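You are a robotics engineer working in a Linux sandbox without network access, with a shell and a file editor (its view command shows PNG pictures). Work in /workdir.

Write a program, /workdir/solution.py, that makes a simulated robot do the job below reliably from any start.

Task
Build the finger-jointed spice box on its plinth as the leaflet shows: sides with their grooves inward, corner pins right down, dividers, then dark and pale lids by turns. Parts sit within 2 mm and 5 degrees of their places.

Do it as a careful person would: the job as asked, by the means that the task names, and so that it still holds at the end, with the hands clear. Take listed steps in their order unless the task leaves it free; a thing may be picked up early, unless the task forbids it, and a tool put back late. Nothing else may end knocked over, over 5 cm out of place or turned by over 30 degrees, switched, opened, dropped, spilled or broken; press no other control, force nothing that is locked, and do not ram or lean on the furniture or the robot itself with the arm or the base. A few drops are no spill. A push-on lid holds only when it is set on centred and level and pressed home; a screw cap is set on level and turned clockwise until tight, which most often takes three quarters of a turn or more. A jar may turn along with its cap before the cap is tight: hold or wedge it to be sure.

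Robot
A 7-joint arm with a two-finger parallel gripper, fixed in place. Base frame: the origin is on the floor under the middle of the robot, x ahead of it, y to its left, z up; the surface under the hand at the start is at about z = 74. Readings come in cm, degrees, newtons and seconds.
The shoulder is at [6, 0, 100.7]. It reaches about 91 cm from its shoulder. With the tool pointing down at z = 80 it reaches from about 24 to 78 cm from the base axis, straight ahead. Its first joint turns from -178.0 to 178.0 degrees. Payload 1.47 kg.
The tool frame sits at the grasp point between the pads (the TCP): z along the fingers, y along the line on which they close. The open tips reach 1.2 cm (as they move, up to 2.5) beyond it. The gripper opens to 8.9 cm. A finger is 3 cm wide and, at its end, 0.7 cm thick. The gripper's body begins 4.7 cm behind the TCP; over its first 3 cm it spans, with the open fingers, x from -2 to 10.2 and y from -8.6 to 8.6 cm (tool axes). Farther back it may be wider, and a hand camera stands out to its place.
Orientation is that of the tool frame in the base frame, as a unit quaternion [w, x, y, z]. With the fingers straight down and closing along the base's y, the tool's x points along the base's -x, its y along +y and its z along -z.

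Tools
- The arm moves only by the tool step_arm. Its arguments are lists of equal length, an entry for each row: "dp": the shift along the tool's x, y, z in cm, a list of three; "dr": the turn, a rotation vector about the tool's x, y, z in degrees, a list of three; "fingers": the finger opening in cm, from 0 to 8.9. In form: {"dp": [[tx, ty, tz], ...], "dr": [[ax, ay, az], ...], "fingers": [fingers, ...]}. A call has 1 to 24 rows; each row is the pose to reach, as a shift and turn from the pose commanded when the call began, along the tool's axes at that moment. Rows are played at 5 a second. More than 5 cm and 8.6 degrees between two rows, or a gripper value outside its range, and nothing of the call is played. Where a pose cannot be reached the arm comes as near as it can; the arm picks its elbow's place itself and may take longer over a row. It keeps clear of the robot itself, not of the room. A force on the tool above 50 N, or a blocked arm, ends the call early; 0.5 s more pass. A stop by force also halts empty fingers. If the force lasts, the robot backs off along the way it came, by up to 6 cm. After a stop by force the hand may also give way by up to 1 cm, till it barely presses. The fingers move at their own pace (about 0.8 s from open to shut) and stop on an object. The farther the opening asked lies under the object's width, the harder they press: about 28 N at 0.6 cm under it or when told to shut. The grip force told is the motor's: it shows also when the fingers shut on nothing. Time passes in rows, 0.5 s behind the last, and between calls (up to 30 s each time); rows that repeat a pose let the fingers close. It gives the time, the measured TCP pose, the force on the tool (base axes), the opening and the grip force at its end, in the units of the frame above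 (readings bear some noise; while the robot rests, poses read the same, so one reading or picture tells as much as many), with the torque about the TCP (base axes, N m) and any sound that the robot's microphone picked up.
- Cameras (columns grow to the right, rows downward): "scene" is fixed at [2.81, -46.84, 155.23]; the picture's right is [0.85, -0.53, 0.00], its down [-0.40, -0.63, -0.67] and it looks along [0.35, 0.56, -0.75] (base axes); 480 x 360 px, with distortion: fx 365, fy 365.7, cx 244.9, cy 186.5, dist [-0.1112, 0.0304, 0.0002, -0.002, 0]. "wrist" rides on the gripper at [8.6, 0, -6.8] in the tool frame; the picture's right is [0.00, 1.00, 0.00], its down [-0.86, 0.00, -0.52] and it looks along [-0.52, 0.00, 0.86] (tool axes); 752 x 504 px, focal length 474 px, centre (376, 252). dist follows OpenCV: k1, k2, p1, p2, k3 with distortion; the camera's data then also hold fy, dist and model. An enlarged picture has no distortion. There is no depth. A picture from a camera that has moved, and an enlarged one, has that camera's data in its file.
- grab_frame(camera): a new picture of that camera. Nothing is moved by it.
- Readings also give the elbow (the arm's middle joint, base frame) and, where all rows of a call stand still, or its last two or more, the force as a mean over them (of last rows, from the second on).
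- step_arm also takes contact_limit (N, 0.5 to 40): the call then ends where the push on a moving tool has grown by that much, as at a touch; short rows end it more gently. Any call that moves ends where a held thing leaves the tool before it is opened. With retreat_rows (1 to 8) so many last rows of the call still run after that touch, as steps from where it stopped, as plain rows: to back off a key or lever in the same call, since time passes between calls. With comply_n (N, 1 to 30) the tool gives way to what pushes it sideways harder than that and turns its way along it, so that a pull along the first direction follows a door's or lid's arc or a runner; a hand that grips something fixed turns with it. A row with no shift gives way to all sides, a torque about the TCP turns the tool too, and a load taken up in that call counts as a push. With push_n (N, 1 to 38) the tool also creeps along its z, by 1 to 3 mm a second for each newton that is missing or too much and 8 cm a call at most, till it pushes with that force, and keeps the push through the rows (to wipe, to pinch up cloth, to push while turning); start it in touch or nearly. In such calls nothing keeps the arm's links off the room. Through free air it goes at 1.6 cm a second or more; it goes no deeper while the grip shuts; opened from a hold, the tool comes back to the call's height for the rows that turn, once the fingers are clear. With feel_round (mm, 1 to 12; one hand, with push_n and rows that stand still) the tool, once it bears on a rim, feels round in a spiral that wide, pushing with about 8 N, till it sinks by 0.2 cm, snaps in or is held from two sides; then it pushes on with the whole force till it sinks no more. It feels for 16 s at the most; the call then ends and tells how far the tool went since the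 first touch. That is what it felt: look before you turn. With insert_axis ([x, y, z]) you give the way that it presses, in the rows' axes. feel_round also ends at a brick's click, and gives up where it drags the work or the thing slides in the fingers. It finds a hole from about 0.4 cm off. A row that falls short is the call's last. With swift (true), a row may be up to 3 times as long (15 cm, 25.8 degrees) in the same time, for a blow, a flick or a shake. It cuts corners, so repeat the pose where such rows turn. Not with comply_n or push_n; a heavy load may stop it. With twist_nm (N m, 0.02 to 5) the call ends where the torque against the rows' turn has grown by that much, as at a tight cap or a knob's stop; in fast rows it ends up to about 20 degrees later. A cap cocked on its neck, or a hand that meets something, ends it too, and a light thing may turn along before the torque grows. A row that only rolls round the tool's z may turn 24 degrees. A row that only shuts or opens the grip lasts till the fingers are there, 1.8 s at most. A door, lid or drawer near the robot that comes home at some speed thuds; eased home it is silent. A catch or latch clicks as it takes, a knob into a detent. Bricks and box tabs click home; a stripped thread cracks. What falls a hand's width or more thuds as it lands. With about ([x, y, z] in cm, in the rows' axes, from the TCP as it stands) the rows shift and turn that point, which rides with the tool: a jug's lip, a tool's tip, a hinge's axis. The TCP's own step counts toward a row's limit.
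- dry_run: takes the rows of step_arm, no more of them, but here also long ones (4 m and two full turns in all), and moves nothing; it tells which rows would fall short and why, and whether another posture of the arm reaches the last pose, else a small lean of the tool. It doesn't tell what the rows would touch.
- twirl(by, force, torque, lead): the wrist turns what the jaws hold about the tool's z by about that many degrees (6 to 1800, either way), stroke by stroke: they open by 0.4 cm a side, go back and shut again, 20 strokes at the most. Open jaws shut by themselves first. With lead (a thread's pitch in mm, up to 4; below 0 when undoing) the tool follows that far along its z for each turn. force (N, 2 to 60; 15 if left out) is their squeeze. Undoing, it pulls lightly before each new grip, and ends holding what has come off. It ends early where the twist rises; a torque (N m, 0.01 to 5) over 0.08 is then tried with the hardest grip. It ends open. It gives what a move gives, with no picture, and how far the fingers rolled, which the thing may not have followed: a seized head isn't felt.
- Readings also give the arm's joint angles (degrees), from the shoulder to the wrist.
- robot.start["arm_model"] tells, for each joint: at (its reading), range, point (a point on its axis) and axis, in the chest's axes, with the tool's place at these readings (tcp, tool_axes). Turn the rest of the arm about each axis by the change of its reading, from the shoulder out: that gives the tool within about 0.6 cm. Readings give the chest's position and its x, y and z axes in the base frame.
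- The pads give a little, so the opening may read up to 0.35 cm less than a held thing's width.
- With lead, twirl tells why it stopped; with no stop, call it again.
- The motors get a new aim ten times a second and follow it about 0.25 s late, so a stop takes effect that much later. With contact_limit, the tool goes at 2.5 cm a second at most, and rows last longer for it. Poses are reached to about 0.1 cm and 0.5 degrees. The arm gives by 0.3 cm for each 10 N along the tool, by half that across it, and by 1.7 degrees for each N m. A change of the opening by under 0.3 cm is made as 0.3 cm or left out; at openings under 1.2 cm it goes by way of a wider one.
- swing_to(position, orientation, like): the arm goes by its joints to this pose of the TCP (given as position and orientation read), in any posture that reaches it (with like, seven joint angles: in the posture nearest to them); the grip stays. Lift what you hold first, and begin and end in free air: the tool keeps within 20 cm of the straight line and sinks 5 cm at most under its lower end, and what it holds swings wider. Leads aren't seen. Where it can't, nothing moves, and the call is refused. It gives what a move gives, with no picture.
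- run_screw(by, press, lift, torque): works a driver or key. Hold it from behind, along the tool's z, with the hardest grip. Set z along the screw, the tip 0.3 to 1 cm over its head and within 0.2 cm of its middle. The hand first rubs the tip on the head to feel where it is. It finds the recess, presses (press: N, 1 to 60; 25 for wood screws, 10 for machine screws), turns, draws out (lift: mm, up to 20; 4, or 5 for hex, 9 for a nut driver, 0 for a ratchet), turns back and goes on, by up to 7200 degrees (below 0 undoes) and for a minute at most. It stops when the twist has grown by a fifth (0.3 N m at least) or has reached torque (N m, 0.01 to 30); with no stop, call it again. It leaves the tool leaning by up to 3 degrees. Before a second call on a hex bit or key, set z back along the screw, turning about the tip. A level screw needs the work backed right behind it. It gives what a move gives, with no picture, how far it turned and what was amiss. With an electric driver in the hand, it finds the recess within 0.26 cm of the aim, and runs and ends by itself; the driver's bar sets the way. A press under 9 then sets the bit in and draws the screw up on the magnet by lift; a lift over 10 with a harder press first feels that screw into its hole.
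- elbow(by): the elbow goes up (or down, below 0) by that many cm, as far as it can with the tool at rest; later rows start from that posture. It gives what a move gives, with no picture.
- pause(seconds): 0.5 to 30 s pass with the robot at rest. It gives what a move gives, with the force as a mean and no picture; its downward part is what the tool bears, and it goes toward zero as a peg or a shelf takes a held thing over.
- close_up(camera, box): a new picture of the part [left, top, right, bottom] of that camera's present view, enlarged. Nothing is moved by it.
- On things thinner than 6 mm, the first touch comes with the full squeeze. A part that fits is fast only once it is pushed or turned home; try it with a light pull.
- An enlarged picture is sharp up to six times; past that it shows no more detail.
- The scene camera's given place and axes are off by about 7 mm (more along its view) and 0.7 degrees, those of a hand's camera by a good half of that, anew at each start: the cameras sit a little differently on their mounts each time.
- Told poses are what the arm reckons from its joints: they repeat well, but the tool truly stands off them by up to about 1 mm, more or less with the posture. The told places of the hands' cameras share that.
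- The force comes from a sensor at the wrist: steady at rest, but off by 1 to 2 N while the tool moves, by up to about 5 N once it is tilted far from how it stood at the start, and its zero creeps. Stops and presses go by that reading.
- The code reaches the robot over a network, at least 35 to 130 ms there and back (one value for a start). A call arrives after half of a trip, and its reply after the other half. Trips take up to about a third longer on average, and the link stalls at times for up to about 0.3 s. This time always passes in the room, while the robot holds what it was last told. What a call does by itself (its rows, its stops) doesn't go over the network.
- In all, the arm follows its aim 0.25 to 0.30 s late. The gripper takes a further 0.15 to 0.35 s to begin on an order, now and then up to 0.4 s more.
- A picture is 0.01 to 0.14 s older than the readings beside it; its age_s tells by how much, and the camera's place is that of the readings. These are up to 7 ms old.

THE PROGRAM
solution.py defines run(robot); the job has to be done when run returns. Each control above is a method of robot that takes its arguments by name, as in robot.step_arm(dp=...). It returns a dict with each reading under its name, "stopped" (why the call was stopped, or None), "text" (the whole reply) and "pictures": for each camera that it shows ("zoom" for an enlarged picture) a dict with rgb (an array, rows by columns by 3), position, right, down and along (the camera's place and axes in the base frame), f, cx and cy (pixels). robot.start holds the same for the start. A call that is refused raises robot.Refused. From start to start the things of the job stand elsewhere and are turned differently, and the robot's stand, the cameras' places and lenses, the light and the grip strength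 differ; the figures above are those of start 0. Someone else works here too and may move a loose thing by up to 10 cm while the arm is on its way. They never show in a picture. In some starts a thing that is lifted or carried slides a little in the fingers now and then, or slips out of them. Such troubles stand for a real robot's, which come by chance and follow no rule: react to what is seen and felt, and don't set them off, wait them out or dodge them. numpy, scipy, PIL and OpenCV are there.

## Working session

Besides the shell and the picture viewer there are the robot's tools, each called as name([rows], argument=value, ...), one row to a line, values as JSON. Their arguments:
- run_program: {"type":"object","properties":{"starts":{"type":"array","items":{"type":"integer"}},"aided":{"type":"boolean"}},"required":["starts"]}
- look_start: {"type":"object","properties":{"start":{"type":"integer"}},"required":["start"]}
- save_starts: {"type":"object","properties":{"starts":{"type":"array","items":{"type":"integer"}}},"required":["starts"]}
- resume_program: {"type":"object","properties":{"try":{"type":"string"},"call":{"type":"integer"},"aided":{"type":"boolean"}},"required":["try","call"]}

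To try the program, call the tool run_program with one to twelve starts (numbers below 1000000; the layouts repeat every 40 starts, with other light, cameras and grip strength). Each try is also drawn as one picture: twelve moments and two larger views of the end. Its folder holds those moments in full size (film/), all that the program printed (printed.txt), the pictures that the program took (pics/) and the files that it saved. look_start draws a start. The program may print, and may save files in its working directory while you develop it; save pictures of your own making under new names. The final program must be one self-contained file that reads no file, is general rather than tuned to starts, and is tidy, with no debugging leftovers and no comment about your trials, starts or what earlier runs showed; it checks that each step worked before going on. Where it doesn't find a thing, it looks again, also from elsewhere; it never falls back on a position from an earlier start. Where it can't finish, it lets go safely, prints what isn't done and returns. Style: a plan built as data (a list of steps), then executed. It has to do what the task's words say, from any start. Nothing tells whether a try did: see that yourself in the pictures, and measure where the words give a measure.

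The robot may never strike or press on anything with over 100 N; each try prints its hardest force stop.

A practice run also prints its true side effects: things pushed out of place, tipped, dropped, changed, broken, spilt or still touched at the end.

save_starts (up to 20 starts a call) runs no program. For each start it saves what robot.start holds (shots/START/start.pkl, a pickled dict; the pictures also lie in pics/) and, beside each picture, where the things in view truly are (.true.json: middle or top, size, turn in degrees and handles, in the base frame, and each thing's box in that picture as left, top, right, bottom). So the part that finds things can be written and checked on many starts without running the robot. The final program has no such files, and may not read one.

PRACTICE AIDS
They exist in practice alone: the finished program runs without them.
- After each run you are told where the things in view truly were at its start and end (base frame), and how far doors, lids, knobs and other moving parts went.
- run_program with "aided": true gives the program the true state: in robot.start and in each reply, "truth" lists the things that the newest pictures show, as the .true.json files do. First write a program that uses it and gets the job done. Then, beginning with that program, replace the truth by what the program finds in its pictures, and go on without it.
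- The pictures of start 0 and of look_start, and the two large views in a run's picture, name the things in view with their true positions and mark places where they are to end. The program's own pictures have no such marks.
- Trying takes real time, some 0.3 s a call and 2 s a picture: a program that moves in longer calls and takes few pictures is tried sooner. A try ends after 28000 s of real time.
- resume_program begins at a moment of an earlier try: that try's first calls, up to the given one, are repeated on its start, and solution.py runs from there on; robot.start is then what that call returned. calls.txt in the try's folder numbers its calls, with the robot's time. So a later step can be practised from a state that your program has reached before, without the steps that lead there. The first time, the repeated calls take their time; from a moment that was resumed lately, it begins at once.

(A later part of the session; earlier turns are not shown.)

run_program(starts=[114,115,116,117,118,119,120,121,122,123,124,125])

```text
start 114: the program ran to its end; ended at 1097 s after 612 calls; force stops 0; side effects: none; picture: runs/044_start114/film.png
truly, at the start (base frame, cm): long finger-jointed side middle [43.8, 41.4, 77.4], turned 86.0 degrees; short finger-jointed side middle [32.4, 42.2, 77.4], turned 86.0 degrees; long finger-jointed side middle [49.5, 41.0, 77.4], turned 86.0 degrees; short finger-jointed side middle [38.1, 41.8, 77.4], turned 86.0 degrees; long divider middle [55.0, 40.7, 76.7], turned -94.0 degrees; cross divider middle [33.8, -14.0, 77.1], turned -93.0 degrees; cross divider middle [38.6, -14.2, 77.1], turned -93.0 degrees; cross divider middle [43.4, -14.5, 77.1], turned -93.0 degrees; brass corner pin middle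 [33.0, -25.5, 78.8], turned -83.0 degrees; brass corner pin middle [37.8, -24.9, 78.8], turned -83.0 degrees; brass corner pin middle [33.7, -30.3, 78.8], turned -83.0 degrees; brass corner pin middle [38.4, -29.7, 78.8], turned -83.0 degrees; walnut bay lid middle [67.3, -17.6, 75.6], turned -9.0 degrees; pine bay lid middle [53.4, -15.0, 75.6], turned -84.0 degrees; walnut bay lid middle [51.1, -31.9, 75.6], turned -41.0 degrees; pine bay lid middle [71.9, -29.9, 75.6], turned 24.0 degrees
truly, at the end (base frame, cm): long finger-jointed side middle [52.7, 10.3, 79.3], turned 90.0 degrees; short finger-jointed side middle [46.8, -1.2, 79.3], turned 0.0 degrees; long finger-jointed side middle [40.8, 10.3, 79.3], turned -90.0 degrees; short finger-jointed side middle [46.8, 21.8, 79.3], turned -180.0 degrees; cross divider middle [46.8, 10.3, 79.5], turned 0.0 degrees; cross divider middle [46.8, 4.8, 79.5], turned 0.0 degrees; brass corner pin middle [52.7, -1.2, 79.6], turned -55.0 degrees; brass corner pin middle [40.9, 21.8, 79.7], turned -26.0 degrees; brass corner pin middle [52.7, 21.8, 79.6], turned 9.0 degrees; brass corner pin middle [40.9, -1.2, 79.7], turned -56.0 degrees; walnut bay lid middle [46.8, 7.6, 83.3], turned 0.0 degrees; pine bay lid middle [46.8, 13.0, 83.3], turned 0.0 degrees; walnut bay lid middle [46.7, 18.5, 83.3], turned 0.0 degrees; pine bay lid middle [46.8, 2.1, 83.3], turned 0.0 degrees; walnut plinth middle [46.8, 10.3, 75.8], turned -90.0 degrees; small slotted board middle [38.4, -14.2, 74.9], turned -93.0 degrees
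the box is built

start 115: the program ran to its end; ended at 1073 s after 587 calls; force stops 0; side effects: none; picture: runs/044_start115/film.png
truly, at the start (base frame, cm): long finger-jointed side middle [43.1, 42.9, 77.4], turned 86.0 degrees; short finger-jointed side middle [31.7, 43.7, 77.4], turned 86.0 degrees; long finger-jointed side middle [48.8, 42.5, 77.4], turned 86.0 degrees; short finger-jointed side middle [37.4, 43.3, 77.4], turned 86.0 degrees; long divider middle [54.3, 42.2, 76.7], turned -94.0 degrees; cross divider middle [33.1, -15.4, 77.1], turned -89.0 degrees; cross divider middle [37.9, -15.2, 77.1], turned -89.0 degrees; cross divider middle [42.7, -15.1, 77.1], turned -89.0 degrees; brass corner pin middle [30.6, -26.2, 78.8], turned -103.0 degrees; brass corner pin middle [35.3, -27.2, 78.8], turned -103.0 degrees; brass corner pin middle [29.5, -30.9, 78.8], turned -103.0 degrees; brass corner pin middle [34.2, -31.9, 78.8], turned -103.0 degrees; walnut bay lid middle [58.4, -14.5, 75.6], turned 91.0 degrees; pine bay lid middle [49.9, -16.9, 75.6], turned -89.0 degrees; walnut bay lid middle [45.8, -30.1, 75.6], turned 155.0 degrees; pine bay lid middle [67.5, -28.9, 75.6], turned -117.0 degrees
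truly, at the end (base frame, cm): long finger-jointed side middle [52.7, 10.2, 79.3], turned 90.0 degrees; short finger-jointed side middle [46.8, -1.3, 79.3], turned 0.0 degrees; long finger-jointed side middle [40.9, 10.2, 79.3], turned -90.0 degrees; short finger-jointed side middle [46.8, 21.7, 79.3], turned 180.0 degrees; cross divider middle [46.8, 10.2, 79.5], turned 0.0 degrees; cross divider middle [46.8, 4.7, 79.6], turned 0.0 degrees; brass corner pin middle [52.7, -1.3, 79.7], turned -41.0 degrees; brass corner pin middle [40.9, -1.3, 79.7], turned -78.0 degrees; brass corner pin middle [40.9, 21.7, 79.6], turned -11.0 degrees; brass corner pin middle [52.7, 21.6, 79.6], turned -11.0 degrees; walnut bay lid middle [46.7, 7.5, 83.3], turned -180.0 degrees; pine bay lid middle [46.7, 13.0, 83.3], turned 0.0 degrees; walnut bay lid middle [46.8, 18.5, 83.3], turned -180.0 degrees; pine bay lid middle [46.7, 2.0, 83.3], turned 0.0 degrees; walnut plinth middle [46.8, 10.3, 75.8], turned -90.0 degrees; small slotted board middle [37.7, -15.2, 74.9], turned -89.0 degrees
the box is built

start 116: the program ran to its end; ended at 1024 s after 574 calls; force stops 0; side effects: none; picture: runs/044_start116/film.png
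truly, at the start (base frame, cm): long finger-jointed side middle [42.8, 47.9, 77.4], turned 87.0 degrees; short finger-jointed side middle [31.4, 48.6, 77.4], turned 87.0 degrees; long finger-jointed side middle [48.5, 47.6, 77.4], turned 87.0 degrees; short finger-jointed side middle [37.1, 48.2, 77.4], turned 87.0 degrees; long divider middle [54.0, 47.2, 76.7], turned -93.0 degrees; cross divider middle [28.9, -9.4, 77.1], turned -84.0 degrees; cross divider middle [33.7, -8.9, 77.1], turned -84.0 degrees; cross divider middle [38.4, -8.4, 77.1], turned -84.0 degrees; brass corner pin middle [24.1, -21.5, 78.8], turned -85.0 degrees; brass corner pin middle [28.9, -21.1, 78.8], turned -85.0 degrees; brass corner pin middle [24.6, -26.3, 78.8], turned -85.0 degrees; brass corner pin middle [29.3, -25.9, 78.8], turned -85.0 degrees; walnut bay lid middle [70.1, -11.8, 75.6], turned -97.0 degrees; pine bay lid middle [50.2, -8.8, 75.6], turned -96.0 degrees; walnut bay lid middle [47.7, -23.6, 75.6], turned -123.0 degrees; pine bay lid middle [68.2, -30.7, 75.6], turned -164.0 degrees
truly, at the end (base frame, cm): long finger-jointed side middle [47.7, 15.2, 79.3], turned 90.0 degrees; short finger-jointed side middle [41.8, 26.7, 79.3], turned 180.0 degrees; long finger-jointed side middle [35.9, 15.2, 79.3], turned -90.0 degrees; short finger-jointed side middle [41.8, 3.8, 79.3], turned 0.0 degrees; cross divider middle [41.8, 15.2, 79.5], turned 0.0 degrees; cross divider middle [41.8, 20.7, 79.6], turned 0.0 degrees; cross divider middle [41.8, 9.7, 79.5], turned 0.0 degrees; brass corner pin middle [47.7, 26.7, 79.6], turned 3.0 degrees; brass corner pin middle [47.7, 3.7, 79.7], turned -56.0 degrees; brass corner pin middle [35.9, 26.7, 79.6], turned 4.0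 degrees; brass corner pin middle [35.9, 3.8, 79.7], turned -27.0 degrees; walnut bay lid middle [41.7, 23.5, 83.3], turned 0.0 degrees; pine bay lid middle [41.7, 18.0, 83.3], turned 0.0 degrees; walnut bay lid middle [41.8, 12.5, 83.3], turned 0.0 degrees; pine bay lid middle [41.8, 7.0, 83.3], turned 180.0 degrees; walnut plinth middle [41.8, 15.3, 75.8], turned -90.0 degrees
the box is built

start 117: the program ran to its end; ended at 993 s after 565 calls; force stops 0; side effects: none; picture: runs/044_start117/film.png
truly, at the start (base frame, cm): long finger-jointed side middle [38.4, 58.4, 77.4], turned 95.0 degrees; short finger-jointed side middle [27.0, 57.4, 77.4], turned 95.0 degrees; long finger-jointed side middle [44.1, 58.8, 77.4], turned 95.0 degrees; short finger-jointed side middle [32.7, 57.9, 77.4], turned 95.0 degrees; long divider middle [49.6, 59.3, 76.7], turned -85.0 degrees; cross divider middle [26.5, 3.5, 77.1], turned -109.0 degrees; cross divider middle [31.0, 1.9, 77.1], turned -109.0 degrees; cross divider middle [35.5, 0.3, 77.1], turned -109.0 degrees; brass corner pin middle [28.8, -12.6, 78.8], turned -87.0 degrees; brass corner pin middle [33.6, -12.3, 78.8], turned -87.0 degrees; brass corner pin middle [29.0, -17.4, 78.8], turned -87.0 degrees; brass corner pin middle [33.8, -17.1, 78.8], turned -87.0 degrees; walnut bay lid middle [66.7, -1.5, 75.6], turned -173.0 degrees; pine bay lid middle [43.8, 3.1, 75.6], turned -90.0 degrees; walnut bay lid middle [42.0, -15.2, 75.6], turned -65.0 degrees; pine bay lid middle [55.9, -8.4, 75.6], turned -91.0 degrees
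truly, at the end (base frame, cm): long finger-jointed side middle [47.8, 25.3, 79.3], turned 90.0 degrees; short finger-jointed side middle [41.8, 36.8, 79.3], turned 180.0 degrees; long finger-jointed side middle [35.9, 25.3, 79.3], turned -90.0 degrees; short finger-jointed side middle [41.8, 13.8, 79.3], turned 0.0 degrees; cross divider middle [41.8, 25.3, 79.6], turned 180.0 degrees; cross divider middle [41.8, 19.8, 79.6], turned 0.0 degrees; cross divider middle [41.8, 30.8, 79.6], turned 180.0 degrees; brass corner pin middle [35.9, 36.7, 79.7], turned 5.0 degrees; brass corner pin middle [35.9, 13.8, 79.7], turned -27.0 degrees; brass corner pin middle [47.8, 13.8, 79.6], turned -26.0 degrees; brass corner pin middle [47.8, 36.7, 79.6], turned -26.0 degrees; walnut bay lid middle [41.7, 22.5, 83.3], turned -180.0 degrees; pine bay lid middle [41.8, 17.0, 83.3], turned 0.0 degrees; walnut bay lid middle [41.8, 33.5, 83.2], turned 0.0 degrees; pine bay lid middle [41.7, 28.0, 83.3], turned 0.0 degrees; walnut plinth middle [41.8, 25.3, 75.8], turned -90.0 degrees
the box is built

start 118: the program ran to its end; ended at 1020 s after 576 calls; force stops 0; side effects: none; picture: runs/044_start118/film.png
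truly, at the start (base frame, cm): long finger-jointed side middle [11.6, 64.1, 77.4], turned 127.0 degrees; short finger-jointed side middle [2.5, 57.1, 77.4], turned 127.0 degrees; long finger-jointed side middle [16.1, 67.5, 77.4], turned 127.0 degrees; short finger-jointed side middle [7.0, 60.6, 77.4], turned 127.0 degrees; long divider middle [20.5, 70.9, 76.7], turned -53.0 degrees; cross divider middle [40.1, 16.9, 77.1], turned -53.0 degrees; cross divider middle [44.0, 19.8, 77.1], turned -53.0 degrees; cross divider middle [47.9, 22.6, 77.1], turned -53.0 degrees; brass corner pin middle [50.7, 8.0, 78.8], turned -58.0 degrees; brass corner pin middle [54.7, 10.6, 78.8], turned -58.0 degrees; brass corner pin middle [53.2, 3.9, 78.8], turned -58.0 degrees; brass corner pin middle [57.3, 6.5, 78.8], turned -58.0 degrees; walnut bay lid middle [62.6, 35.1, 75.6], turned -38.0 degrees; pine bay lid middle [56.7, 28.8, 75.6], turned -35.0 degrees; walnut bay lid middle [68.9, 18.4, 75.6], turned 136.0 degrees; pine bay lid middle [75.5, 44.1, 75.6], turned 110.0 degrees
truly, at the end (base frame, cm): long finger-jointed side middle [40.7, 48.1, 79.3], turned 135.0 degrees; short finger-jointed side middle [44.6, 35.7, 79.3], turned 45.0 degrees; long finger-jointed side middle [32.3, 39.7, 79.3], turned -45.0 degrees; short finger-jointed side middle [28.3, 52.0, 79.3], turned -135.0 degrees; cross divider middle [36.5, 43.8, 79.5], turned 45.0 degrees; cross divider middle [32.6, 47.8, 79.6], turned 45.0 degrees; cross divider middle [40.3, 40.0, 79.5], turned 45.0 degrees; brass corner pin middle [40.4, 31.6, 79.6], turned -11.0 degrees; brass corner pin middle [48.8, 39.9, 79.6], turned -11.0 degrees; brass corner pin middle [24.2, 47.8, 79.6], turned 17.0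 degrees; brass corner pin middle [32.6, 56.2, 79.6], turned 19.0 degrees; walnut bay lid middle [38.4, 42.0, 83.3], turned 45.0 degrees; pine bay lid middle [34.5, 45.8, 83.3], turned 45.0 degrees; walnut bay lid middle [30.6, 49.7, 83.3], turned -136.0 degrees; pine bay lid middle [42.4, 38.0, 83.3], turned -135.0 degrees; walnut plinth middle [36.5, 43.9, 75.8], turned -45.0 degrees
the box is built

start 119: the program ran to its end; ended at 1027 s after 582 calls; force stops 0; side effects: none; picture: runs/044_start119/film.png
truly, at the start (base frame, cm): long finger-jointed side middle [46.4, 43.3, 77.4], turned 95.0 degrees; short finger-jointed side middle [35.0, 42.3, 77.4], turned 95.0 degrees; long finger-jointed side middle [52.0, 43.7, 77.4], turned 95.0 degrees; short finger-jointed side middle [40.7, 42.8, 77.4], turned 95.0 degrees; long divider middle [57.5, 44.1, 76.7], turned -85.0 degrees; cross divider middle [28.6, -15.0, 77.1], turned -86.0 degrees; cross divider middle [33.4, -14.7, 77.1], turned -86.0 degrees; cross divider middle [38.2, -14.4, 77.1], turned -86.0 degrees; brass corner pin middle [30.8, -28.0, 78.8], turned -94.0 degrees; brass corner pin middle [35.6, -28.3, 78.8], turned -94.0 degrees; brass corner pin middle [30.5, -32.8, 78.8], turned -94.0 degrees; brass corner pin middle [35.3, -33.1, 78.8], turned -94.0 degrees; walnut bay lid middle [62.8, -10.9, 75.6], turned -84.0 degrees; pine bay lid middle [48.1, -14.3, 75.6], turned -98.0 degrees; walnut bay lid middle [50.0, -29.5, 75.6], turned -92.0 degrees; pine bay lid middle [66.1, -30.3, 75.6], turned 51.0 degrees
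truly, at the end (base frame, cm): long finger-jointed side middle [52.7, 10.3, 79.3], turned 90.0 degrees; short finger-jointed side middle [46.8, -1.2, 79.3], turned 0.0 degrees; long finger-jointed side middle [40.9, 10.3, 79.3], turned -90.0 degrees; short finger-jointed side middle [46.8, 21.8, 79.3], turned -180.0 degrees; cross divider middle [46.8, 10.3, 79.6], turned 0.0 degrees; cross divider middle [46.7, 15.8, 79.5], turned 0.0 degrees; cross divider middle [46.8, 4.8, 79.5], turned 0.0 degrees; brass corner pin middle [52.7, 21.8, 79.6], turned -4.0 degrees; brass corner pin middle [52.8, -1.2, 79.6], turned -60.0 degrees; brass corner pin middle [40.9, 21.7, 79.6], turned -4.0 degrees; brass corner pin middle [41.0, -1.2, 79.7], turned -34.0 degrees; walnut bay lid middle [46.8, 7.6, 83.3], turned 0.0 degrees; pine bay lid middle [46.7, 13.1, 83.3], turned 0.0 degrees; walnut bay lid middle [46.8, 18.6, 83.3], turned -1.0 degrees; pine bay lid middle [46.9, 2.1, 83.3], turned 0.0 degrees; walnut plinth middle [46.8, 10.3, 75.8], turned -90.0 degrees
the box is built

start 120: the program ran to its end; ended at 998 s after 562 calls; force stops 0; side effects: none; picture: runs/044_start120/film.png
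truly, at the start (base frame, cm): long finger-jointed side middle [38.8, 53.4, 77.4], turned 95.0 degrees; short finger-jointed side middle [27.4, 52.3, 77.4], turned 95.0 degrees; long finger-jointed side middle [44.4, 53.9, 77.4], turned 95.0 degrees; short finger-jointed side middle [33.1, 52.8, 77.4], turned 95.0 degrees; long divider middle [49.9, 54.4, 76.7], turned -85.0 degrees; cross divider middle [24.6, -4.6, 77.1], turned -93.0 degrees; cross divider middle [29.4, -4.9, 77.1], turned -93.0 degrees; cross divider middle [34.2, -5.1, 77.1], turned -93.0 degrees; walnut bay lid middle [62.2, -2.6, 75.6], turned -92.0 degrees; pine bay lid middle [48.6, -5.8, 75.6], turned -65.0 degrees; walnut bay lid middle [49.3, -21.8, 75.6], turned -91.0 degrees; pine bay lid middle [72.3, -14.5, 75.6], turned -82.0 degrees; walnut plinth middle [41.8, 20.3, 75.8], turned -90.0 degrees; slotted board middle [38.6, 53.3, 74.9], turned -85.0 degrees
truly, at the end (base frame, cm): long finger-jointed side middle [47.7, 20.2, 79.3], turned 90.0 degrees; short finger-jointed side middle [41.8, 31.7, 79.3], turned 180.0 degrees; long finger-jointed side middle [35.9, 20.2, 79.3], turned -90.0 degrees; short finger-jointed side middle [41.8, 8.8, 79.3], turned 0.0 degrees; cross divider middle [41.8, 20.2, 79.5], turned 0.0 degrees; cross divider middle [41.8, 25.7, 79.6], turned 0.0 degrees; cross divider middle [41.8, 14.7, 79.5], turned 0.0 degrees; brass corner pin middle [47.7, 31.7, 79.7], turned -28.0 degrees; brass corner pin middle [35.9, 31.7, 79.6], turned 2.0 degrees; brass corner pin middle [47.7, 8.7, 79.7], turned -27.0 degrees; brass corner pin middle [35.9, 8.8, 79.6], turned -28.0 degrees; walnut bay lid middle [41.7, 17.5, 83.3], turned 0.0 degrees; pine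 bay lid middle [41.8, 23.0, 83.3], turned 0.0 degrees; walnut bay lid middle [41.8, 28.5, 83.3], turned 0.0 degrees; pine bay lid middle [41.8, 12.0, 83.3], turned 0.0 degrees; walnut plinth middle [41.8, 20.3, 75.8], turned -90.0 degrees
the box is built

start 121: the program ran to its end; ended at 1066 s after 605 calls; force stops 0; side effects: none; picture: runs/044_start121/film.png
truly, at the start (base frame, cm): long finger-jointed side middle [42.5, 51.5, 77.4], turned 84.0 degrees; short finger-jointed side middle [31.2, 52.6, 77.4], turned 84.0 degrees; long finger-jointed side middle [48.2, 50.9, 77.4], turned 84.0 degrees; short finger-jointed side middle [36.9, 52.0, 77.4], turned 84.0 degrees; long divider middle [53.7, 50.4, 76.7], turned -96.0 degrees; cross divider middle [29.1, -4.9, 77.1], turned -91.0 degrees; cross divider middle [33.9, -4.9, 77.1], turned -91.0 degrees; cross divider middle [38.7, -5.0, 77.1], turned -91.0 degrees; brass corner pin middle [34.4, -16.5, 78.8], turned -91.0 degrees; brass corner pin middle [39.2, -16.6, 78.8], turned -91.0 degrees; brass corner pin middle [34.3, -21.3, 78.8], turned -91.0 degrees; brass corner pin middle [39.1, -21.4, 78.8], turned -91.0 degrees; walnut bay lid middle [68.6, 1.0, 75.6], turned -105.0 degrees; pine bay lid middle [52.5, -5.7, 75.6], turned -93.0 degrees; walnut bay lid middle [49.1, -26.1, 75.6], turned 138.0 degrees; pine bay lid middle [70.7, -17.0, 75.6], turned -118.0 degrees
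truly, at the end (base frame, cm): long finger-jointed side middle [52.7, 20.3, 79.3], turned 90.0 degrees; short finger-jointed side middle [46.8, 31.7, 79.3], turned 180.0 degrees; long finger-jointed side middle [40.9, 20.3, 79.3], turned -90.0 degrees; short finger-jointed side middle [46.8, 8.8, 79.3], turned 0.0 degrees; cross divider middle [46.7, 20.3, 79.5], turned 0.0 degrees; cross divider middle [46.7, 25.8, 79.6], turned 0.0 degrees; cross divider middle [46.8, 14.8, 79.5], turned 0.0 degrees; brass corner pin middle [40.9, 31.7, 79.6], turned -29.0 degrees; brass corner pin middle [40.9, 8.8, 79.6], turned -57.0 degrees; brass corner pin middle [52.7, 8.8, 79.7], turned -58.0 degrees; brass corner pin middle [52.7, 31.7, 79.7], turned -29.0 degrees; walnut bay lid middle [46.8, 17.5, 83.3], turned 0.0 degrees; pine bay lid middle [46.8, 23.0, 83.3], turned 0.0 degrees; walnut bay lid middle [46.8, 28.5, 83.3], turned 180.0 degrees; pine bay lid middle [46.8, 12.0, 83.3], turned -1.0 degrees; walnut plinth middle [46.8, 20.3, 75.8], turned -90.0 degrees
pale lid on bay 2: stopped in row 7: the held thing left the tool; the commanded pose is now the measured one
the box is built

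start 122: the program ran to its end; ended at 1189 s after 672 calls; force stops 0; side effects: none; picture: runs/044_start122/film.png
truly, at the start (base frame, cm): long finger-jointed side middle [2.2, 68.4, 77.4], turned 141.0 degrees; short finger-jointed side middle [-5.0, 59.5, 77.4], turned 141.0 degrees; long finger-jointed side middle [5.8, 72.8, 77.4], turned 141.0 degrees; short finger-jointed side middle [-1.4, 64.0, 77.4], turned 141.0 degrees; long divider middle [9.2, 77.1, 76.7], turned -39.0 degrees; cross divider middle [31.8, 21.4, 77.1], turned -60.0 degrees; cross divider middle [36.0, 23.8, 77.1], turned -60.0 degrees; cross divider middle [40.2, 26.2, 77.1], turned -60.0 degrees; brass corner pin middle [46.9, 15.1, 78.8], turned -51.0 degrees; brass corner pin middle [50.6, 18.1, 78.8], turned -51.0 degrees; brass corner pin middle [49.9, 11.3, 78.8], turned -51.0 degrees; brass corner pin middle [53.6, 14.3, 78.8], turned -51.0 degrees; walnut bay lid middle [52.5, 38.0, 75.6], turned -52.0 degrees; pine bay lid middle [44.7, 34.1, 75.6], turned -38.0 degrees; walnut bay lid middle [58.5, 25.7, 75.6], turned -45.0 degrees; pine bay lid middle [67.0, 36.5, 75.6], turned 144.0 degrees
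truly, at the end (base frame, cm): long finger-jointed side middle [30.1, 51.6, 79.3], turned 135.0 degrees; short finger-jointed side middle [34.0, 39.3, 79.3], turned 45.0 degrees; long finger-jointed side middle [21.7, 43.2, 79.3], turned -45.0 degrees; short finger-jointed side middle [17.8, 55.5, 79.3], turned -135.0 degrees; cross divider middle [25.9, 47.4, 79.5], turned -135.0 degrees; cross divider middle [29.8, 43.5, 79.5], turned 45.0 degrees; cross divider middle [22.0, 51.2, 79.6], turned -135.0 degrees; brass corner pin middle [22.0, 59.7, 79.6], turned -5.0 degrees; brass corner pin middle [13.6, 51.4, 79.6], turned -6.0 degrees; brass corner pin middle [38.2, 43.4, 79.7], turned -11.0 degrees; brass corner pin middle [29.8, 35.1, 79.7], turned -35.0 degrees; walnut bay lid middle [27.9, 45.4, 83.3], turned 44.0 degrees; pine bay lid middle [23.9, 49.3, 83.3], turned 44.0 degrees; walnut bay lid middle [20.0, 53.2, 83.3], turned 45.0 degrees; pine bay lid middle [31.7, 41.5, 83.3], turned -135.0 degrees; walnut plinth middle [25.8, 47.4, 75.8], turned -45.0 degrees
near long side: stopped in row 6: the held thing left the tool; the commanded pose is now the measured one
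near long side: stopped in row 14: the arm was blocked (arm near the robot's body); the commanded pose is now the measured one
dark lid on bay 1: stopped in row 4: the held thing left the tool; the commanded pose is now the measured one
the box is built

start 123: the program ran to its end; ended at 1120 s after 623 calls; force stops 0; side effects: none; picture: runs/044_start123/film.png
truly, at the start (base frame, cm): long finger-jointed side middle [43.0, 47.5, 77.4], turned 89.0 degrees; short finger-jointed side middle [31.6, 47.7, 77.4], turned 89.0 degrees; long finger-jointed side middle [48.7, 47.4, 77.4], turned 89.0 degrees; short finger-jointed side middle [37.3, 47.6, 77.4], turned 89.0 degrees; long divider middle [54.2, 47.3, 76.7], turned -91.0 degrees; cross divider middle [26.0, -6.8, 77.1], turned -106.0 degrees; cross divider middle [30.6, -8.1, 77.1], turned -106.0 degrees; cross divider middle [35.2, -9.4, 77.1], turned -106.0 degrees; brass corner pin middle [27.2, -23.9, 78.8], turned -77.0 degrees; brass corner pin middle [31.8, -22.8, 78.8], turned -77.0 degrees; brass corner pin middle [28.3, -28.6, 78.8], turned -77.0 degrees; brass corner pin middle [33.0, -27.4, 78.8], turned -77.0 degrees; walnut bay lid middle [60.8, -14.7, 75.6], turned -6.0 degrees; pine bay lid middle [48.1, -10.4, 75.6], turned -114.0 degrees; walnut bay lid middle [47.5, -28.2, 75.6], turned 89.0 degrees; pine bay lid middle [65.9, -29.7, 75.6], turned -114.0 degrees
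truly, at the end (base frame, cm): long finger-jointed side middle [47.7, 15.3, 79.3], turned 90.0 degrees; short finger-jointed side middle [41.7, 26.8, 79.3], turned 180.0 degrees; long finger-jointed side middle [35.9, 15.4, 79.3], turned -90.0 degrees; short finger-jointed side middle [41.8, 3.8, 79.3], turned 0.0 degrees; cross divider middle [41.8, 15.3, 79.5], turned 0.0 degrees; cross divider middle [41.7, 20.9, 79.6], turned 0.0 degrees; cross divider middle [41.8, 9.9, 79.5], turned 0.0 degrees; brass corner pin middle [35.9, 3.9, 79.7], turned -12.0 degrees; brass corner pin middle [47.7, 26.8, 79.7], turned -19.0 degrees; brass corner pin middle [35.9, 26.8, 79.7], turned 13.0 degrees; brass corner pin middle [47.7, 3.9, 79.7], turned -12.0 degrees; walnut bay lid middle [41.8, 12.6, 83.3], turned 0.0 degrees; pine bay lid middle [41.8, 7.1, 83.3], turned 0.0 degrees; walnut bay lid middle [41.8, 23.6, 83.3], turned 180.0 degrees; pine bay lid middle [41.7, 18.1, 83.3], turned 0.0 degrees; walnut plinth middle [41.8, 15.3, 75.8], turned -90.0 degrees
dark lid on bay 3: the dark lid is not where it was seen
the box is built

start 124: the program ran to its end; ended at 1511 s after 786 calls; force stops 0; side effects: none; picture: runs/044_start124/film.png
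truly, at the start (base frame, cm): long finger-jointed side middle [42.5, 51.7, 77.4], turned 100.0 degrees; short finger-jointed side middle [31.3, 49.8, 77.4], turned 100.0 degrees; long finger-jointed side middle [48.2, 52.7, 77.4], turned 100.0 degrees; short finger-jointed side middle [36.9, 50.7, 77.4], turned 100.0 degrees; long divider middle [53.6, 53.6, 76.7], turned -80.0 degrees; cross divider middle [31.9, -2.2, 77.1], turned -96.0 degrees; cross divider middle [36.6, -2.7, 77.1], turned -96.0 degrees; cross divider middle [41.4, -3.2, 77.1], turned -96.0 degrees; brass corner pin middle [30.7, -19.7, 78.8], turned -84.0 degrees; brass corner pin middle [35.5, -19.2, 78.8], turned -84.0 degrees; brass corner pin middle [31.2, -24.5, 78.8], turned -84.0 degrees; brass corner pin middle [36.0, -24.0, 78.8], turned -84.0 degrees; walnut bay lid middle [66.8, 1.7, 75.6], turned -125.0 degrees; pine bay lid middle [52.4, -9.0, 75.6], turned -82.0 degrees; walnut bay lid middle [46.5, -21.7, 75.6], turned 153.0 degrees; pine bay lid middle [65.7, -18.0, 75.6], turned 112.0 degrees
truly, at the end (base frame, cm): long finger-jointed side middle [52.7, 20.3, 79.3], turned 90.0 degrees; short finger-jointed side middle [46.8, 31.7, 79.3], turned 180.0 degrees; long finger-jointed side middle [40.9, 20.3, 79.3], turned -90.0 degrees; short finger-jointed side middle [46.8, 8.8, 79.3], turned 0.0 degrees; cross divider middle [46.8, 20.3, 79.6], turned 180.0 degrees; cross divider middle [46.8, 14.8, 79.5], turned 0.0 degrees; brass corner pin middle [52.7, 31.7, 79.6], turned -27.0 degrees; brass corner pin middle [40.9, 31.7, 79.6], turned -25.0 degrees; brass corner pin middle [52.7, 8.8, 79.6], turned -56.0 degrees; brass corner pin middle [40.9, 8.8, 79.6],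 turned -56.0 degrees; walnut bay lid middle [46.8, 17.6, 83.3], turned 179.0 degrees; pine bay lid middle [46.8, 12.0, 83.3], turned 0.0 degrees; walnut bay lid middle [46.8, 28.5, 83.3], turned 179.0 degrees; pine bay lid middle [46.7, 23.1, 83.3], turned 180.0 degrees; walnut plinth middle [46.8, 20.3, 75.8], turned -90.0 degrees; small slotted board middle [36.5, -2.7, 74.9], turned -96.0 degrees
left short side: stopped in row 6: the held thing left the tool; the commanded pose is now the measured one
left short side: the short side is not where it was seen
pale lid on bay 2: the pale lid is not where it was seen
the box is built

start 125: the program ran to its end; ended at 1042 s after 591 calls; force stops 0; side effects: none; picture: runs/044_start125/film.png
truly, at the start (base frame, cm): long finger-jointed side middle [3.8, 70.8, 77.4], turned 128.0 degrees; short finger-jointed side middle [-5.2, 63.8, 77.4], turned 128.0 degrees; long finger-jointed side middle [8.3, 74.3, 77.4], turned 128.0 degrees; short finger-jointed side middle [-0.7, 67.3, 77.4], turned 128.0 degrees; long divider middle [12.7, 77.6, 76.7], turned -52.0 degrees; cross divider middle [38.0, 22.3, 77.1], turned -35.0 degrees; cross divider middle [40.8, 26.2, 77.1], turned -35.0 degrees; cross divider middle [43.5, 30.2, 77.1], turned -35.0 degrees; brass corner pin middle [42.5, 11.5, 78.8], turned -44.0 degrees; brass corner pin middle [45.8, 15.0, 78.8], turned -44.0 degrees; brass corner pin middle [46.0, 8.2, 78.8], turned -44.0 degrees; brass corner pin middle [49.3, 11.6, 78.8], turned -44.0 degrees; walnut bay lid middle [55.6, 48.6, 75.6], turned -62.0 degrees; pine bay lid middle [50.3, 37.6, 75.6], turned 124.0 degrees; walnut bay lid middle [64.3, 30.4, 75.6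], turned -40.0 degrees; pine bay lid middle [73.5, 45.0, 75.6], turned 157.0 degrees
truly, at the end (base frame, cm): long finger-jointed side middle [33.6, 55.1, 79.3], turned 135.0 degrees; short finger-jointed side middle [37.5, 42.8, 79.3], turned 45.0 degrees; long finger-jointed side middle [25.2, 46.8, 79.3], turned -45.0 degrees; short finger-jointed side middle [21.3, 59.0, 79.3], turned -135.0 degrees; cross divider middle [29.4, 50.9, 79.5], turned 45.0 degrees; cross divider middle [25.5, 54.8, 79.6], turned 45.0 degrees; cross divider middle [33.3, 47.0, 79.5], turned 45.0 degrees; brass corner pin middle [33.3, 38.7, 79.7], turned -31.0 degrees; brass corner pin middle [17.1, 54.8, 79.7], turned -3.0 degrees; brass corner pin middle [25.5, 63.2, 79.6], turned 31.0 degrees; brass corner pin middle [41.7, 47.0, 79.6], turned 2.0 degrees; walnut bay lid middle [31.3, 48.9, 83.3], turned 45.0 degrees; pine bay lid middle [27.4, 52.8, 83.3], turned -135.0 degrees; walnut bay lid middle [23.5, 56.8, 83.3], turned 45.0 degrees; pine bay lid middle [35.2, 45.1, 83.3], turned -134.0 degrees; walnut plinth middle [29.4, 50.9, 75.8], turned -45.0 degrees
the box is built
```

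```bash
cd /workdir; cat chk.py | head -50; cat t58.py; python3 t58.py 044; awk 'NR>=70 && NR<=190 {printf "%s:%s:%s ", $1,$2,substr($4,1,5)} END{print ""}' runs/044_start122/calls.txt; grep -v "^[0-9]* [0-9.]* s [a-z_]*$" runs/044_start122/calls.txt | head
```

```text
import numpy as np,sys
# start: plinth x y yaw | L.. S.. C.. P.. D(dark) W(pale), each x y z yaw
def check(line):
    head,*items=line.split(';'); s,px,py,pyaw=head.split(); p=np.array([float(px),float(py)]); a=np.radians(float(pyaw)+180)
    R=np.array([[np.cos(a),-np.sin(a)],[np.sin(a),np.cos(a)]])
    T={'L':[(0,-5.9,79.3,0),(0,5.9,79.3,180)],'S':[(11.45,0,79.3,90),(-11.45,0,79.3,-90)],'C':[(x,0,79.55,90) for x in(-5.5,0,5.5)],
       'P':[(x,y,79.65,0) for x in(-11.45,11.45) for y in(-5.9,5.9)],'D':[(8.25,0,83.3,90),(-2.75,0,83.3,90)],'W':[(2.75,0,83.3,90),(-8.25,0,83.3,90)]}
    worst=(0,''); wa=0; n={}
    for it in items:
        k,x,y,z,yaw=it.split(); q=R.T@(np.array([float(x),float(y)])-p); q=np.append(q,float(z))
        t=min(T[k],key=lambda t:np.linalg.norm(q-t[:3])); d=np.linalg.norm(q-t[:3]); worst=max(worst,(round(d,2),k)); n[k]=n.get(k,0)+1
        e=float(yaw)-np.degrees(a)-t[3]; m=360 if k in 'LS' else 180
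        if k!='P': wa=max(wa,abs((e+m/2)%m-m/2))
    print(s,'worst cm',worst,'worst deg',round(wa,1),n)
for l in sys.stdin:
    if l.strip(): check(l.strip())
import glob,json,sys,numpy as np
from PIL import Image,ImageDraw
ims=[]
for d in sorted(glob.glob(f'runs/{sys.argv[1]}_start*')):
    fs=sorted(glob.glob(d+'/pics/*_wrist.json'),key=lambda f:int(f.split('/')[-1].split('_')[0]))
    P=[np.array(json.load(open(f))['position']) for f in fs]
    tops=[f for f,p in zip(fs,P) if np.linalg.norm(p-P[-1])<.3]
    A=[np.asarray(Image.open(f[:-4]+'png').convert('RGB')).astype(float) for f in tops]
    # the last top view in which the left bay is still open
    k=len(A)-1
    box=lambda a:a[150:230,190:270]
    while np.abs(box(A[k])-box(A[-1])).mean()<12: k-=1
    im=Image.open(tops[k][:-4]+'png').convert('RGB').crop((110,40,650,370)).resize((480,293)); ImageDraw.Draw(im).text((3,3),d[5:],fill='yellow'); ims.append(im)
M=Image.new('RGB',(480*3,293*((len(ims)+2)//3)))
for k,i in enumerate(ims): M.paste(i,((k%3)*480,(k//3)*293))
M.save('pics/a.png')
70:114.7:step_ 71:116.6:step_ 72:117.8:step_ 73:119.4:step_ 74:120.6:step_ 75:124.5:step_ 76:125.8:swing 77:127.1:step_ 78:127.2:grab_ 79:132.7:step_ 80:133.7:swing 81:134.9:step_ 82:135.0:grab_ 83:136.4:step_ 84:138.6:step_ 85:139.7:pause 86:139.7:grab_ 87:141.1:step_ 88:143.3:step_ 89:144.5:step_ 90:144.6:grab_ 91:146.3:step_ 92:148.4:pause 93:150.4:step_ 94:152.3:swing 95:153.6:step_ 96:153.6:grab_ 97:155.8:step_ 98:157.8:swing 99:159.0:step_ 100:159.1:grab_ 101:161.1:step_ 102:163.3:swing 103:164.5:step_ 104:164.6:grab_ 105:167.8:step_ 106:169.5:swing 107:170.8:step_ 108:170.8:grab_ 109:173.3:step_ 110:174.9:step_ 111:179.5:swing 112:180.7:step_ 113:185.0:step_ 114:187.1:pause 115:188.9:step_ 116:191.7:swing 117:192.9:step_ 118:193.0:grab_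 119:195.2:step_ 120:197.3:swing 121:198.5:step_ 122:198.6:grab_ 123:200.6:step_ 124:203.6:swing 125:205.6:step_ 126:205.7:grab_ 127:208.7:step_ 128:210.4:swing 129:211.6:step_ 130:211.7:grab_ 131:214.2:step_ 132:215.8:step_ 133:219.9:swing 134:221.1:step_ 135:225.8:step_ 136:227.2:step_ 137:227.2:grab_ 138:233.5:step_ 139:236.1:swing 140:237.3:step_ 141:237.4:grab_ 142:256.1:step_ 143:258.0:swing 144:259.2:step_ 145:259.3:grab_ 146:264.5:step_ 147:265.7:swing 148:266.9:step_ 149:267.0:grab_ 150:268.3:step_ 151:270.6:step_ 152:271.6:pause 153:271.7:grab_ 154:273.1:step_ 155:275.3:step_ 156:276.5:step_ 157:276.6:grab_ 158:278.4:step_ 159:283.9:step_ 160:285.3:step_ 161:285.4:grab_ 162:287.4:step_ 163:288.8:step_ 164:288.9:grab_ 165:290.6:step_ 166:293.6:step_ 167:293.7:grab_ 168:298.4:step_ 169:299.6:step_ 170:301.4:step_ 171:302.9:step_ 172:304.5:step_ 173:306.3:step_ 174:309.7:step_ 175:311.3:swing 176:312.5:step_ 177:312.6:grab_ 178:319.0:step_ 179:320.0:swing 180:321.2:step_ 181:321.3:grab_ 182:322.6:step_ 183:324.6:step_ 184:325.7:pause 185:325.8:grab_ 186:327.1:step_ 187:329.3:step_ 188:330.8:step_ 189:330.8:grab_ 190:332.7:step_ 
```

View /workdir/runs/044_start122/film.png

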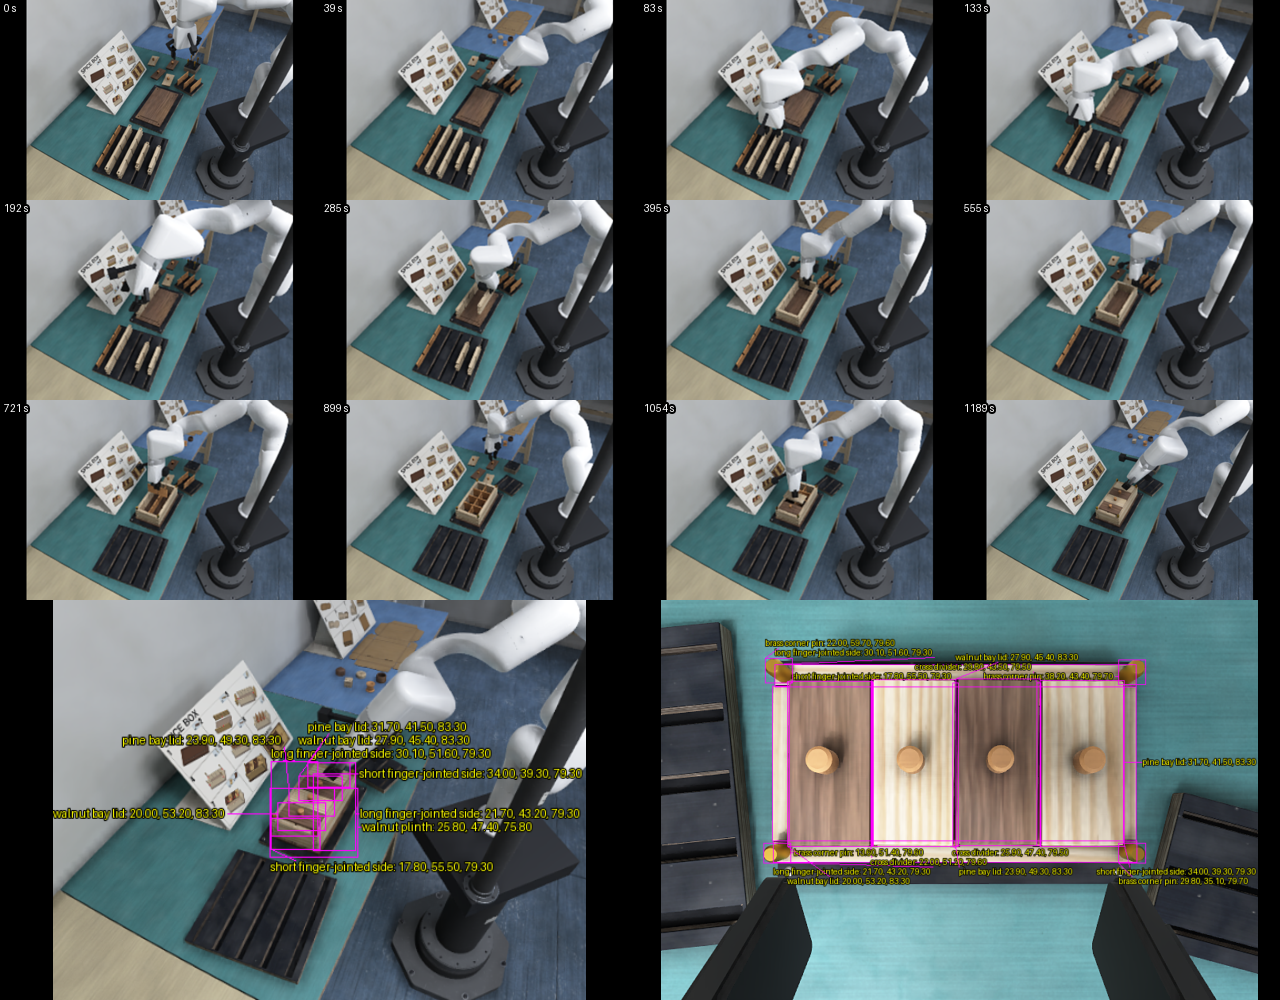

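```bash
cd /workdir; python3 chk.py <<'EOF'
114 46.8 10.3 -90;L 52.7 10.3 79.3 90;S 46.8 -1.2 79.3 0;L 40.8 10.3 79.3 -90;S 46.8 21.8 79.3 -180;C 46.8 10.3 79.5 0;C 46.8 4.8 79.5 0;P 52.7 -1.2 79.6 0;P 40.9 21.8 79.7 0;P 52.7 21.8 79.6 0;P 40.9 -1.2 79.7 0;D 46.8 7.6 83.3 0;W 46.8 13.0 83.3 0;D 46.7 18.5 83.3 0;W 46.8 2.1 83.3 0
115 46.8 10.3 -90;L 52.7 10.2 79.3 90;S 46.8 -1.3 79.3 0;L 40.9 10.2 79.3 -90;S 46.8 21.7 79.3 180;C 46.8 10.2 79.5 0;C 46.8 4.7 79.6 0;P 52.7 -1.3 79.7 0;P 40.9 -1.3 79.7 0;P 40.9 21.7 79.6 0;P 52.7 21.6 79.6 0;D 46.7 7.5 83.3 -180;W 46.7 13.0 83.3 0;D 46.8 18.5 83.3 -180;W 46.7 2.0 83.3 0
116 41.8 15.3 -90;L 47.7 15.2 79.3 90;S 41.8 26.7 79.3 180;L 35.9 15.2 79.3 -90;S 41.8 3.8 79.3 0;C 41.8 15.2 79.5 0;C 41.8 20.7 79.6 0;C 41.8 9.7 79.5 0;P 47.7 26.7 79.6 0;P 47.7 3.7 79.7 0;P 35.9 26.7 79.6 0;P 35.9 3.8 79.7 0;D 41.7 23.5 83.3 0;W 41.7 18.0 83.3 0;D 41.8 12.5 83.3 0;W 41.8 7.0 83.3 180
117 41.8 25.3 -90;L 47.8 25.3 79.3 90;S 41.8 36.8 79.3 180;L 35.9 25.3 79.3 -90;S 41.8 13.8 79.3 0;C 41.8 25.3 79.6 180;C 41.8 19.8 79.6 0;C 41.8 30.8 79.6 180;P 35.9 36.7 79.7 0;P 35.9 13.8 79.7 0;P 47.8 13.8 79.6 0;P 47.8 36.7 79.6 0;D 41.7 22.5 83.3 -180;W 41.8 17.0 83.3 0;D 41.8 33.5 83.2 0;W 41.7 28.0 83.3 0
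118 36.5 43.9 -45;L 40.7 48.1 79.3 135;S 44.6 35.7 79.3 45;L 32.3 39.7 79.3 -45;S 28.3 52.0 79.3 -135;C 36.5 43.8 79.5 45;C 32.6 47.8 79.6 45;C 40.3 40.0 79.5 45;P 40.4 31.6 79.6 0;P 48.8 39.9 79.6 0;P 24.2 47.8 79.6 0;P 32.6 56.2 79.6 0;D 38.4 42.0 83.3 45;W 34.5 45.8 83.3 45;D 30.6 49.7 83.3 -136;W 42.4 38.0 83.3 -135
119 46.8 10.3 -90;L 52.7 10.3 79.3 90;S 46.8 -1.2 79.3 0;L 40.9 10.3 79.3 -90;S 46.8 21.8 79.3 -180;C 46.8 10.3 79.6 0;C 46.7 15.8 79.5 0;C 46.8 4.8 79.5 0;P 52.7 21.8 79.6 0;P 52.8 -1.2 79.6 0;P 40.9 21.7 79.6 0;P 41.0 -1.2 79.7 0;D 46.8 7.6 83.3 0;W 46.7 13.1 83.3 0;D 46.8 18.6 83.3 -1;W 46.9 2.1 83.3 0
120 41.8 20.3 -90;L 47.7 20.2 79.3 90;S 41.8 31.7 79.3 180;L 35.9 20.2 79.3 -90;S 41.8 8.8 79.3 0;C 41.8 20.2 79.5 0;C 41.8 25.7 79.6 0;C 41.8 14.7 79.5 0;P 47.7 31.7 79.7 0;P 35.9 31.7 79.6 0;P 47.7 8.7 79.7 0;P 35.9 8.8 79.6 0;D 41.7 17.5 83.3 0;W 41.8 23.0 83.3 0;D 41.8 28.5 83.3 0;W 41.8 12.0 83.3 0
121 46.8 20.3 -90;L 52.7 20.3 79.3 90;S 46.8 31.7 79.3 180;L 40.9 20.3 79.3 -90;S 46.8 8.8 79.3 0;C 46.7 20.3 79.5 0;C 46.7 25.8 79.6 0;C 46.8 14.8 79.5 0;P 40.9 31.7 79.6 0;P 40.9 8.8 79.6 0;P 52.7 8.8 79.7 0;P 52.7 31.7 79.7 0;D 46.8 17.5 83.3 0;W 46.8 23.0 83.3 0;D 46.8 28.5 83.3 180;W 46.8 12.0 83.3 -1
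122 25.8 47.4 -45;L 30.1 51.6 79.3 135;S 34.0 39.3 79.3 45;L 21.7 43.2 79.3 -45;S 17.8 55.5 79.3 -135;C 25.9 47.4 79.5 -135;C 29.8 43.5 79.5 45;C 22.0 51.2 79.6 -135;P 22.0 59.7 79.6 0;P 13.6 51.4 79.6 0;P 38.2 43.4 79.7 0;P 29.8 35.1 79.7 0;D 27.9 45.4 83.3 44;W 23.9 49.3 83.3 44;D 20.0 53.2 83.3 45;W 31.7 41.5 83.3 -135
123 41.8 15.3 -90;L 47.7 15.3 79.3 90;S 41.7 26.8 79.3 180;L 35.9 15.4 79.3 -90;S 41.8 3.8 79.3 0;C 41.8 15.3 79.5 0;C 41.7 20.9 79.6 0;C 41.8 9.9 79.5 0;P 35.9 3.9 79.7 0;P 47.7 26.8 79.7 0;P 35.9 26.8 79.7 0;P 47.7 3.9 79.7 0;D 41.8 12.6 83.3 0;W 41.8 7.1 83.3 0;D 41.8 23.6 83.3 180;W 41.7 18.1 83.3 0
124 46.8 20.3 -90;L 52.7 20.3 79.3 90;S 46.8 31.7 79.3 180;L 40.9 20.3 79.3 -90;S 46.8 8.8 79.3 0;C 46.8 20.3 79.6 180;C 46.8 14.8 79.5 0;P 52.7 31.7 79.6 0;P 40.9 31.7 79.6 0;P 52.7 8.8 79.6 0;P 40.9 8.8 79.6 0;D 46.8 17.6 83.3 179;W 46.8 12.0 83.3 0;D 46.8 28.5 83.3 179;W 46.7 23.1 83.3 180
125 29.4 50.9 -45;L 33.6 55.1 79.3 135;S 37.5 42.8 79.3 45;L 25.2 46.8 79.3 -45;S 21.3 59.0 79.3 -135;C 29.4 50.9 79.5 45;C 25.5 54.8 79.6 45;C 33.3 47.0 79.5 45;P 33.3 38.7 79.7 0;P 17.1 54.8 79.7 0;P 25.5 63.2 79.6 0;P 41.7 47.0 79.6 0;D 31.3 48.9 83.3 45;W 27.4 52.8 83.3 -135;D 23.5 56.8 83.3 45;W 35.2 45.1 83.3 -134
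EOF
```

```text
114 worst cm (np.float64(0.11), 'D') worst deg 0 {'L': 2, 'S': 2, 'C': 2, 'P': 4, 'D': 2, 'W': 2}
115 worst cm (np.float64(0.16), 'P') worst deg 0 {'L': 2, 'S': 2, 'C': 2, 'P': 4, 'D': 2, 'W': 2}
116 worst cm (np.float64(0.16), 'P') worst deg 0 {'L': 2, 'S': 2, 'C': 3, 'P': 4, 'D': 2, 'W': 2}
117 worst cm (np.float64(0.12), 'P') worst deg 0 {'L': 2, 'S': 2, 'C': 3, 'P': 4, 'D': 2, 'W': 2}
118 worst cm (np.float64(0.11), 'C') worst deg 1.0 {'L': 2, 'S': 2, 'C': 3, 'P': 4, 'D': 2, 'W': 2}
119 worst cm (np.float64(0.12), 'P') worst deg 1.0 {'L': 2, 'S': 2, 'C': 3, 'P': 4, 'D': 2, 'W': 2}
120 worst cm (np.float64(0.16), 'P') worst deg 0 {'L': 2, 'S': 2, 'C': 3, 'P': 4, 'D': 2, 'W': 2}
121 worst cm (np.float64(0.11), 'C') worst deg 1.0 {'L': 2, 'S': 2, 'C': 3, 'P': 4, 'D': 2, 'W': 2}
122 worst cm (np.float64(0.17), 'D') worst deg 1.0 {'L': 2, 'S': 2, 'C': 3, 'P': 4, 'D': 2, 'W': 2}
123 worst cm (np.float64(0.15), 'C') worst deg 0 {'L': 2, 'S': 2, 'C': 3, 'P': 4, 'D': 2, 'W': 2}
124 worst cm (np.float64(0.11), 'W') worst deg 1.0 {'L': 2, 'S': 2, 'C': 2, 'P': 4, 'D': 2, 'W': 2}
125 worst cm (np.float64(0.09), 'P') worst deg 1.0 {'L': 2, 'S': 2, 'C': 3, 'P': 4, 'D': 2, 'W': 2}
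```

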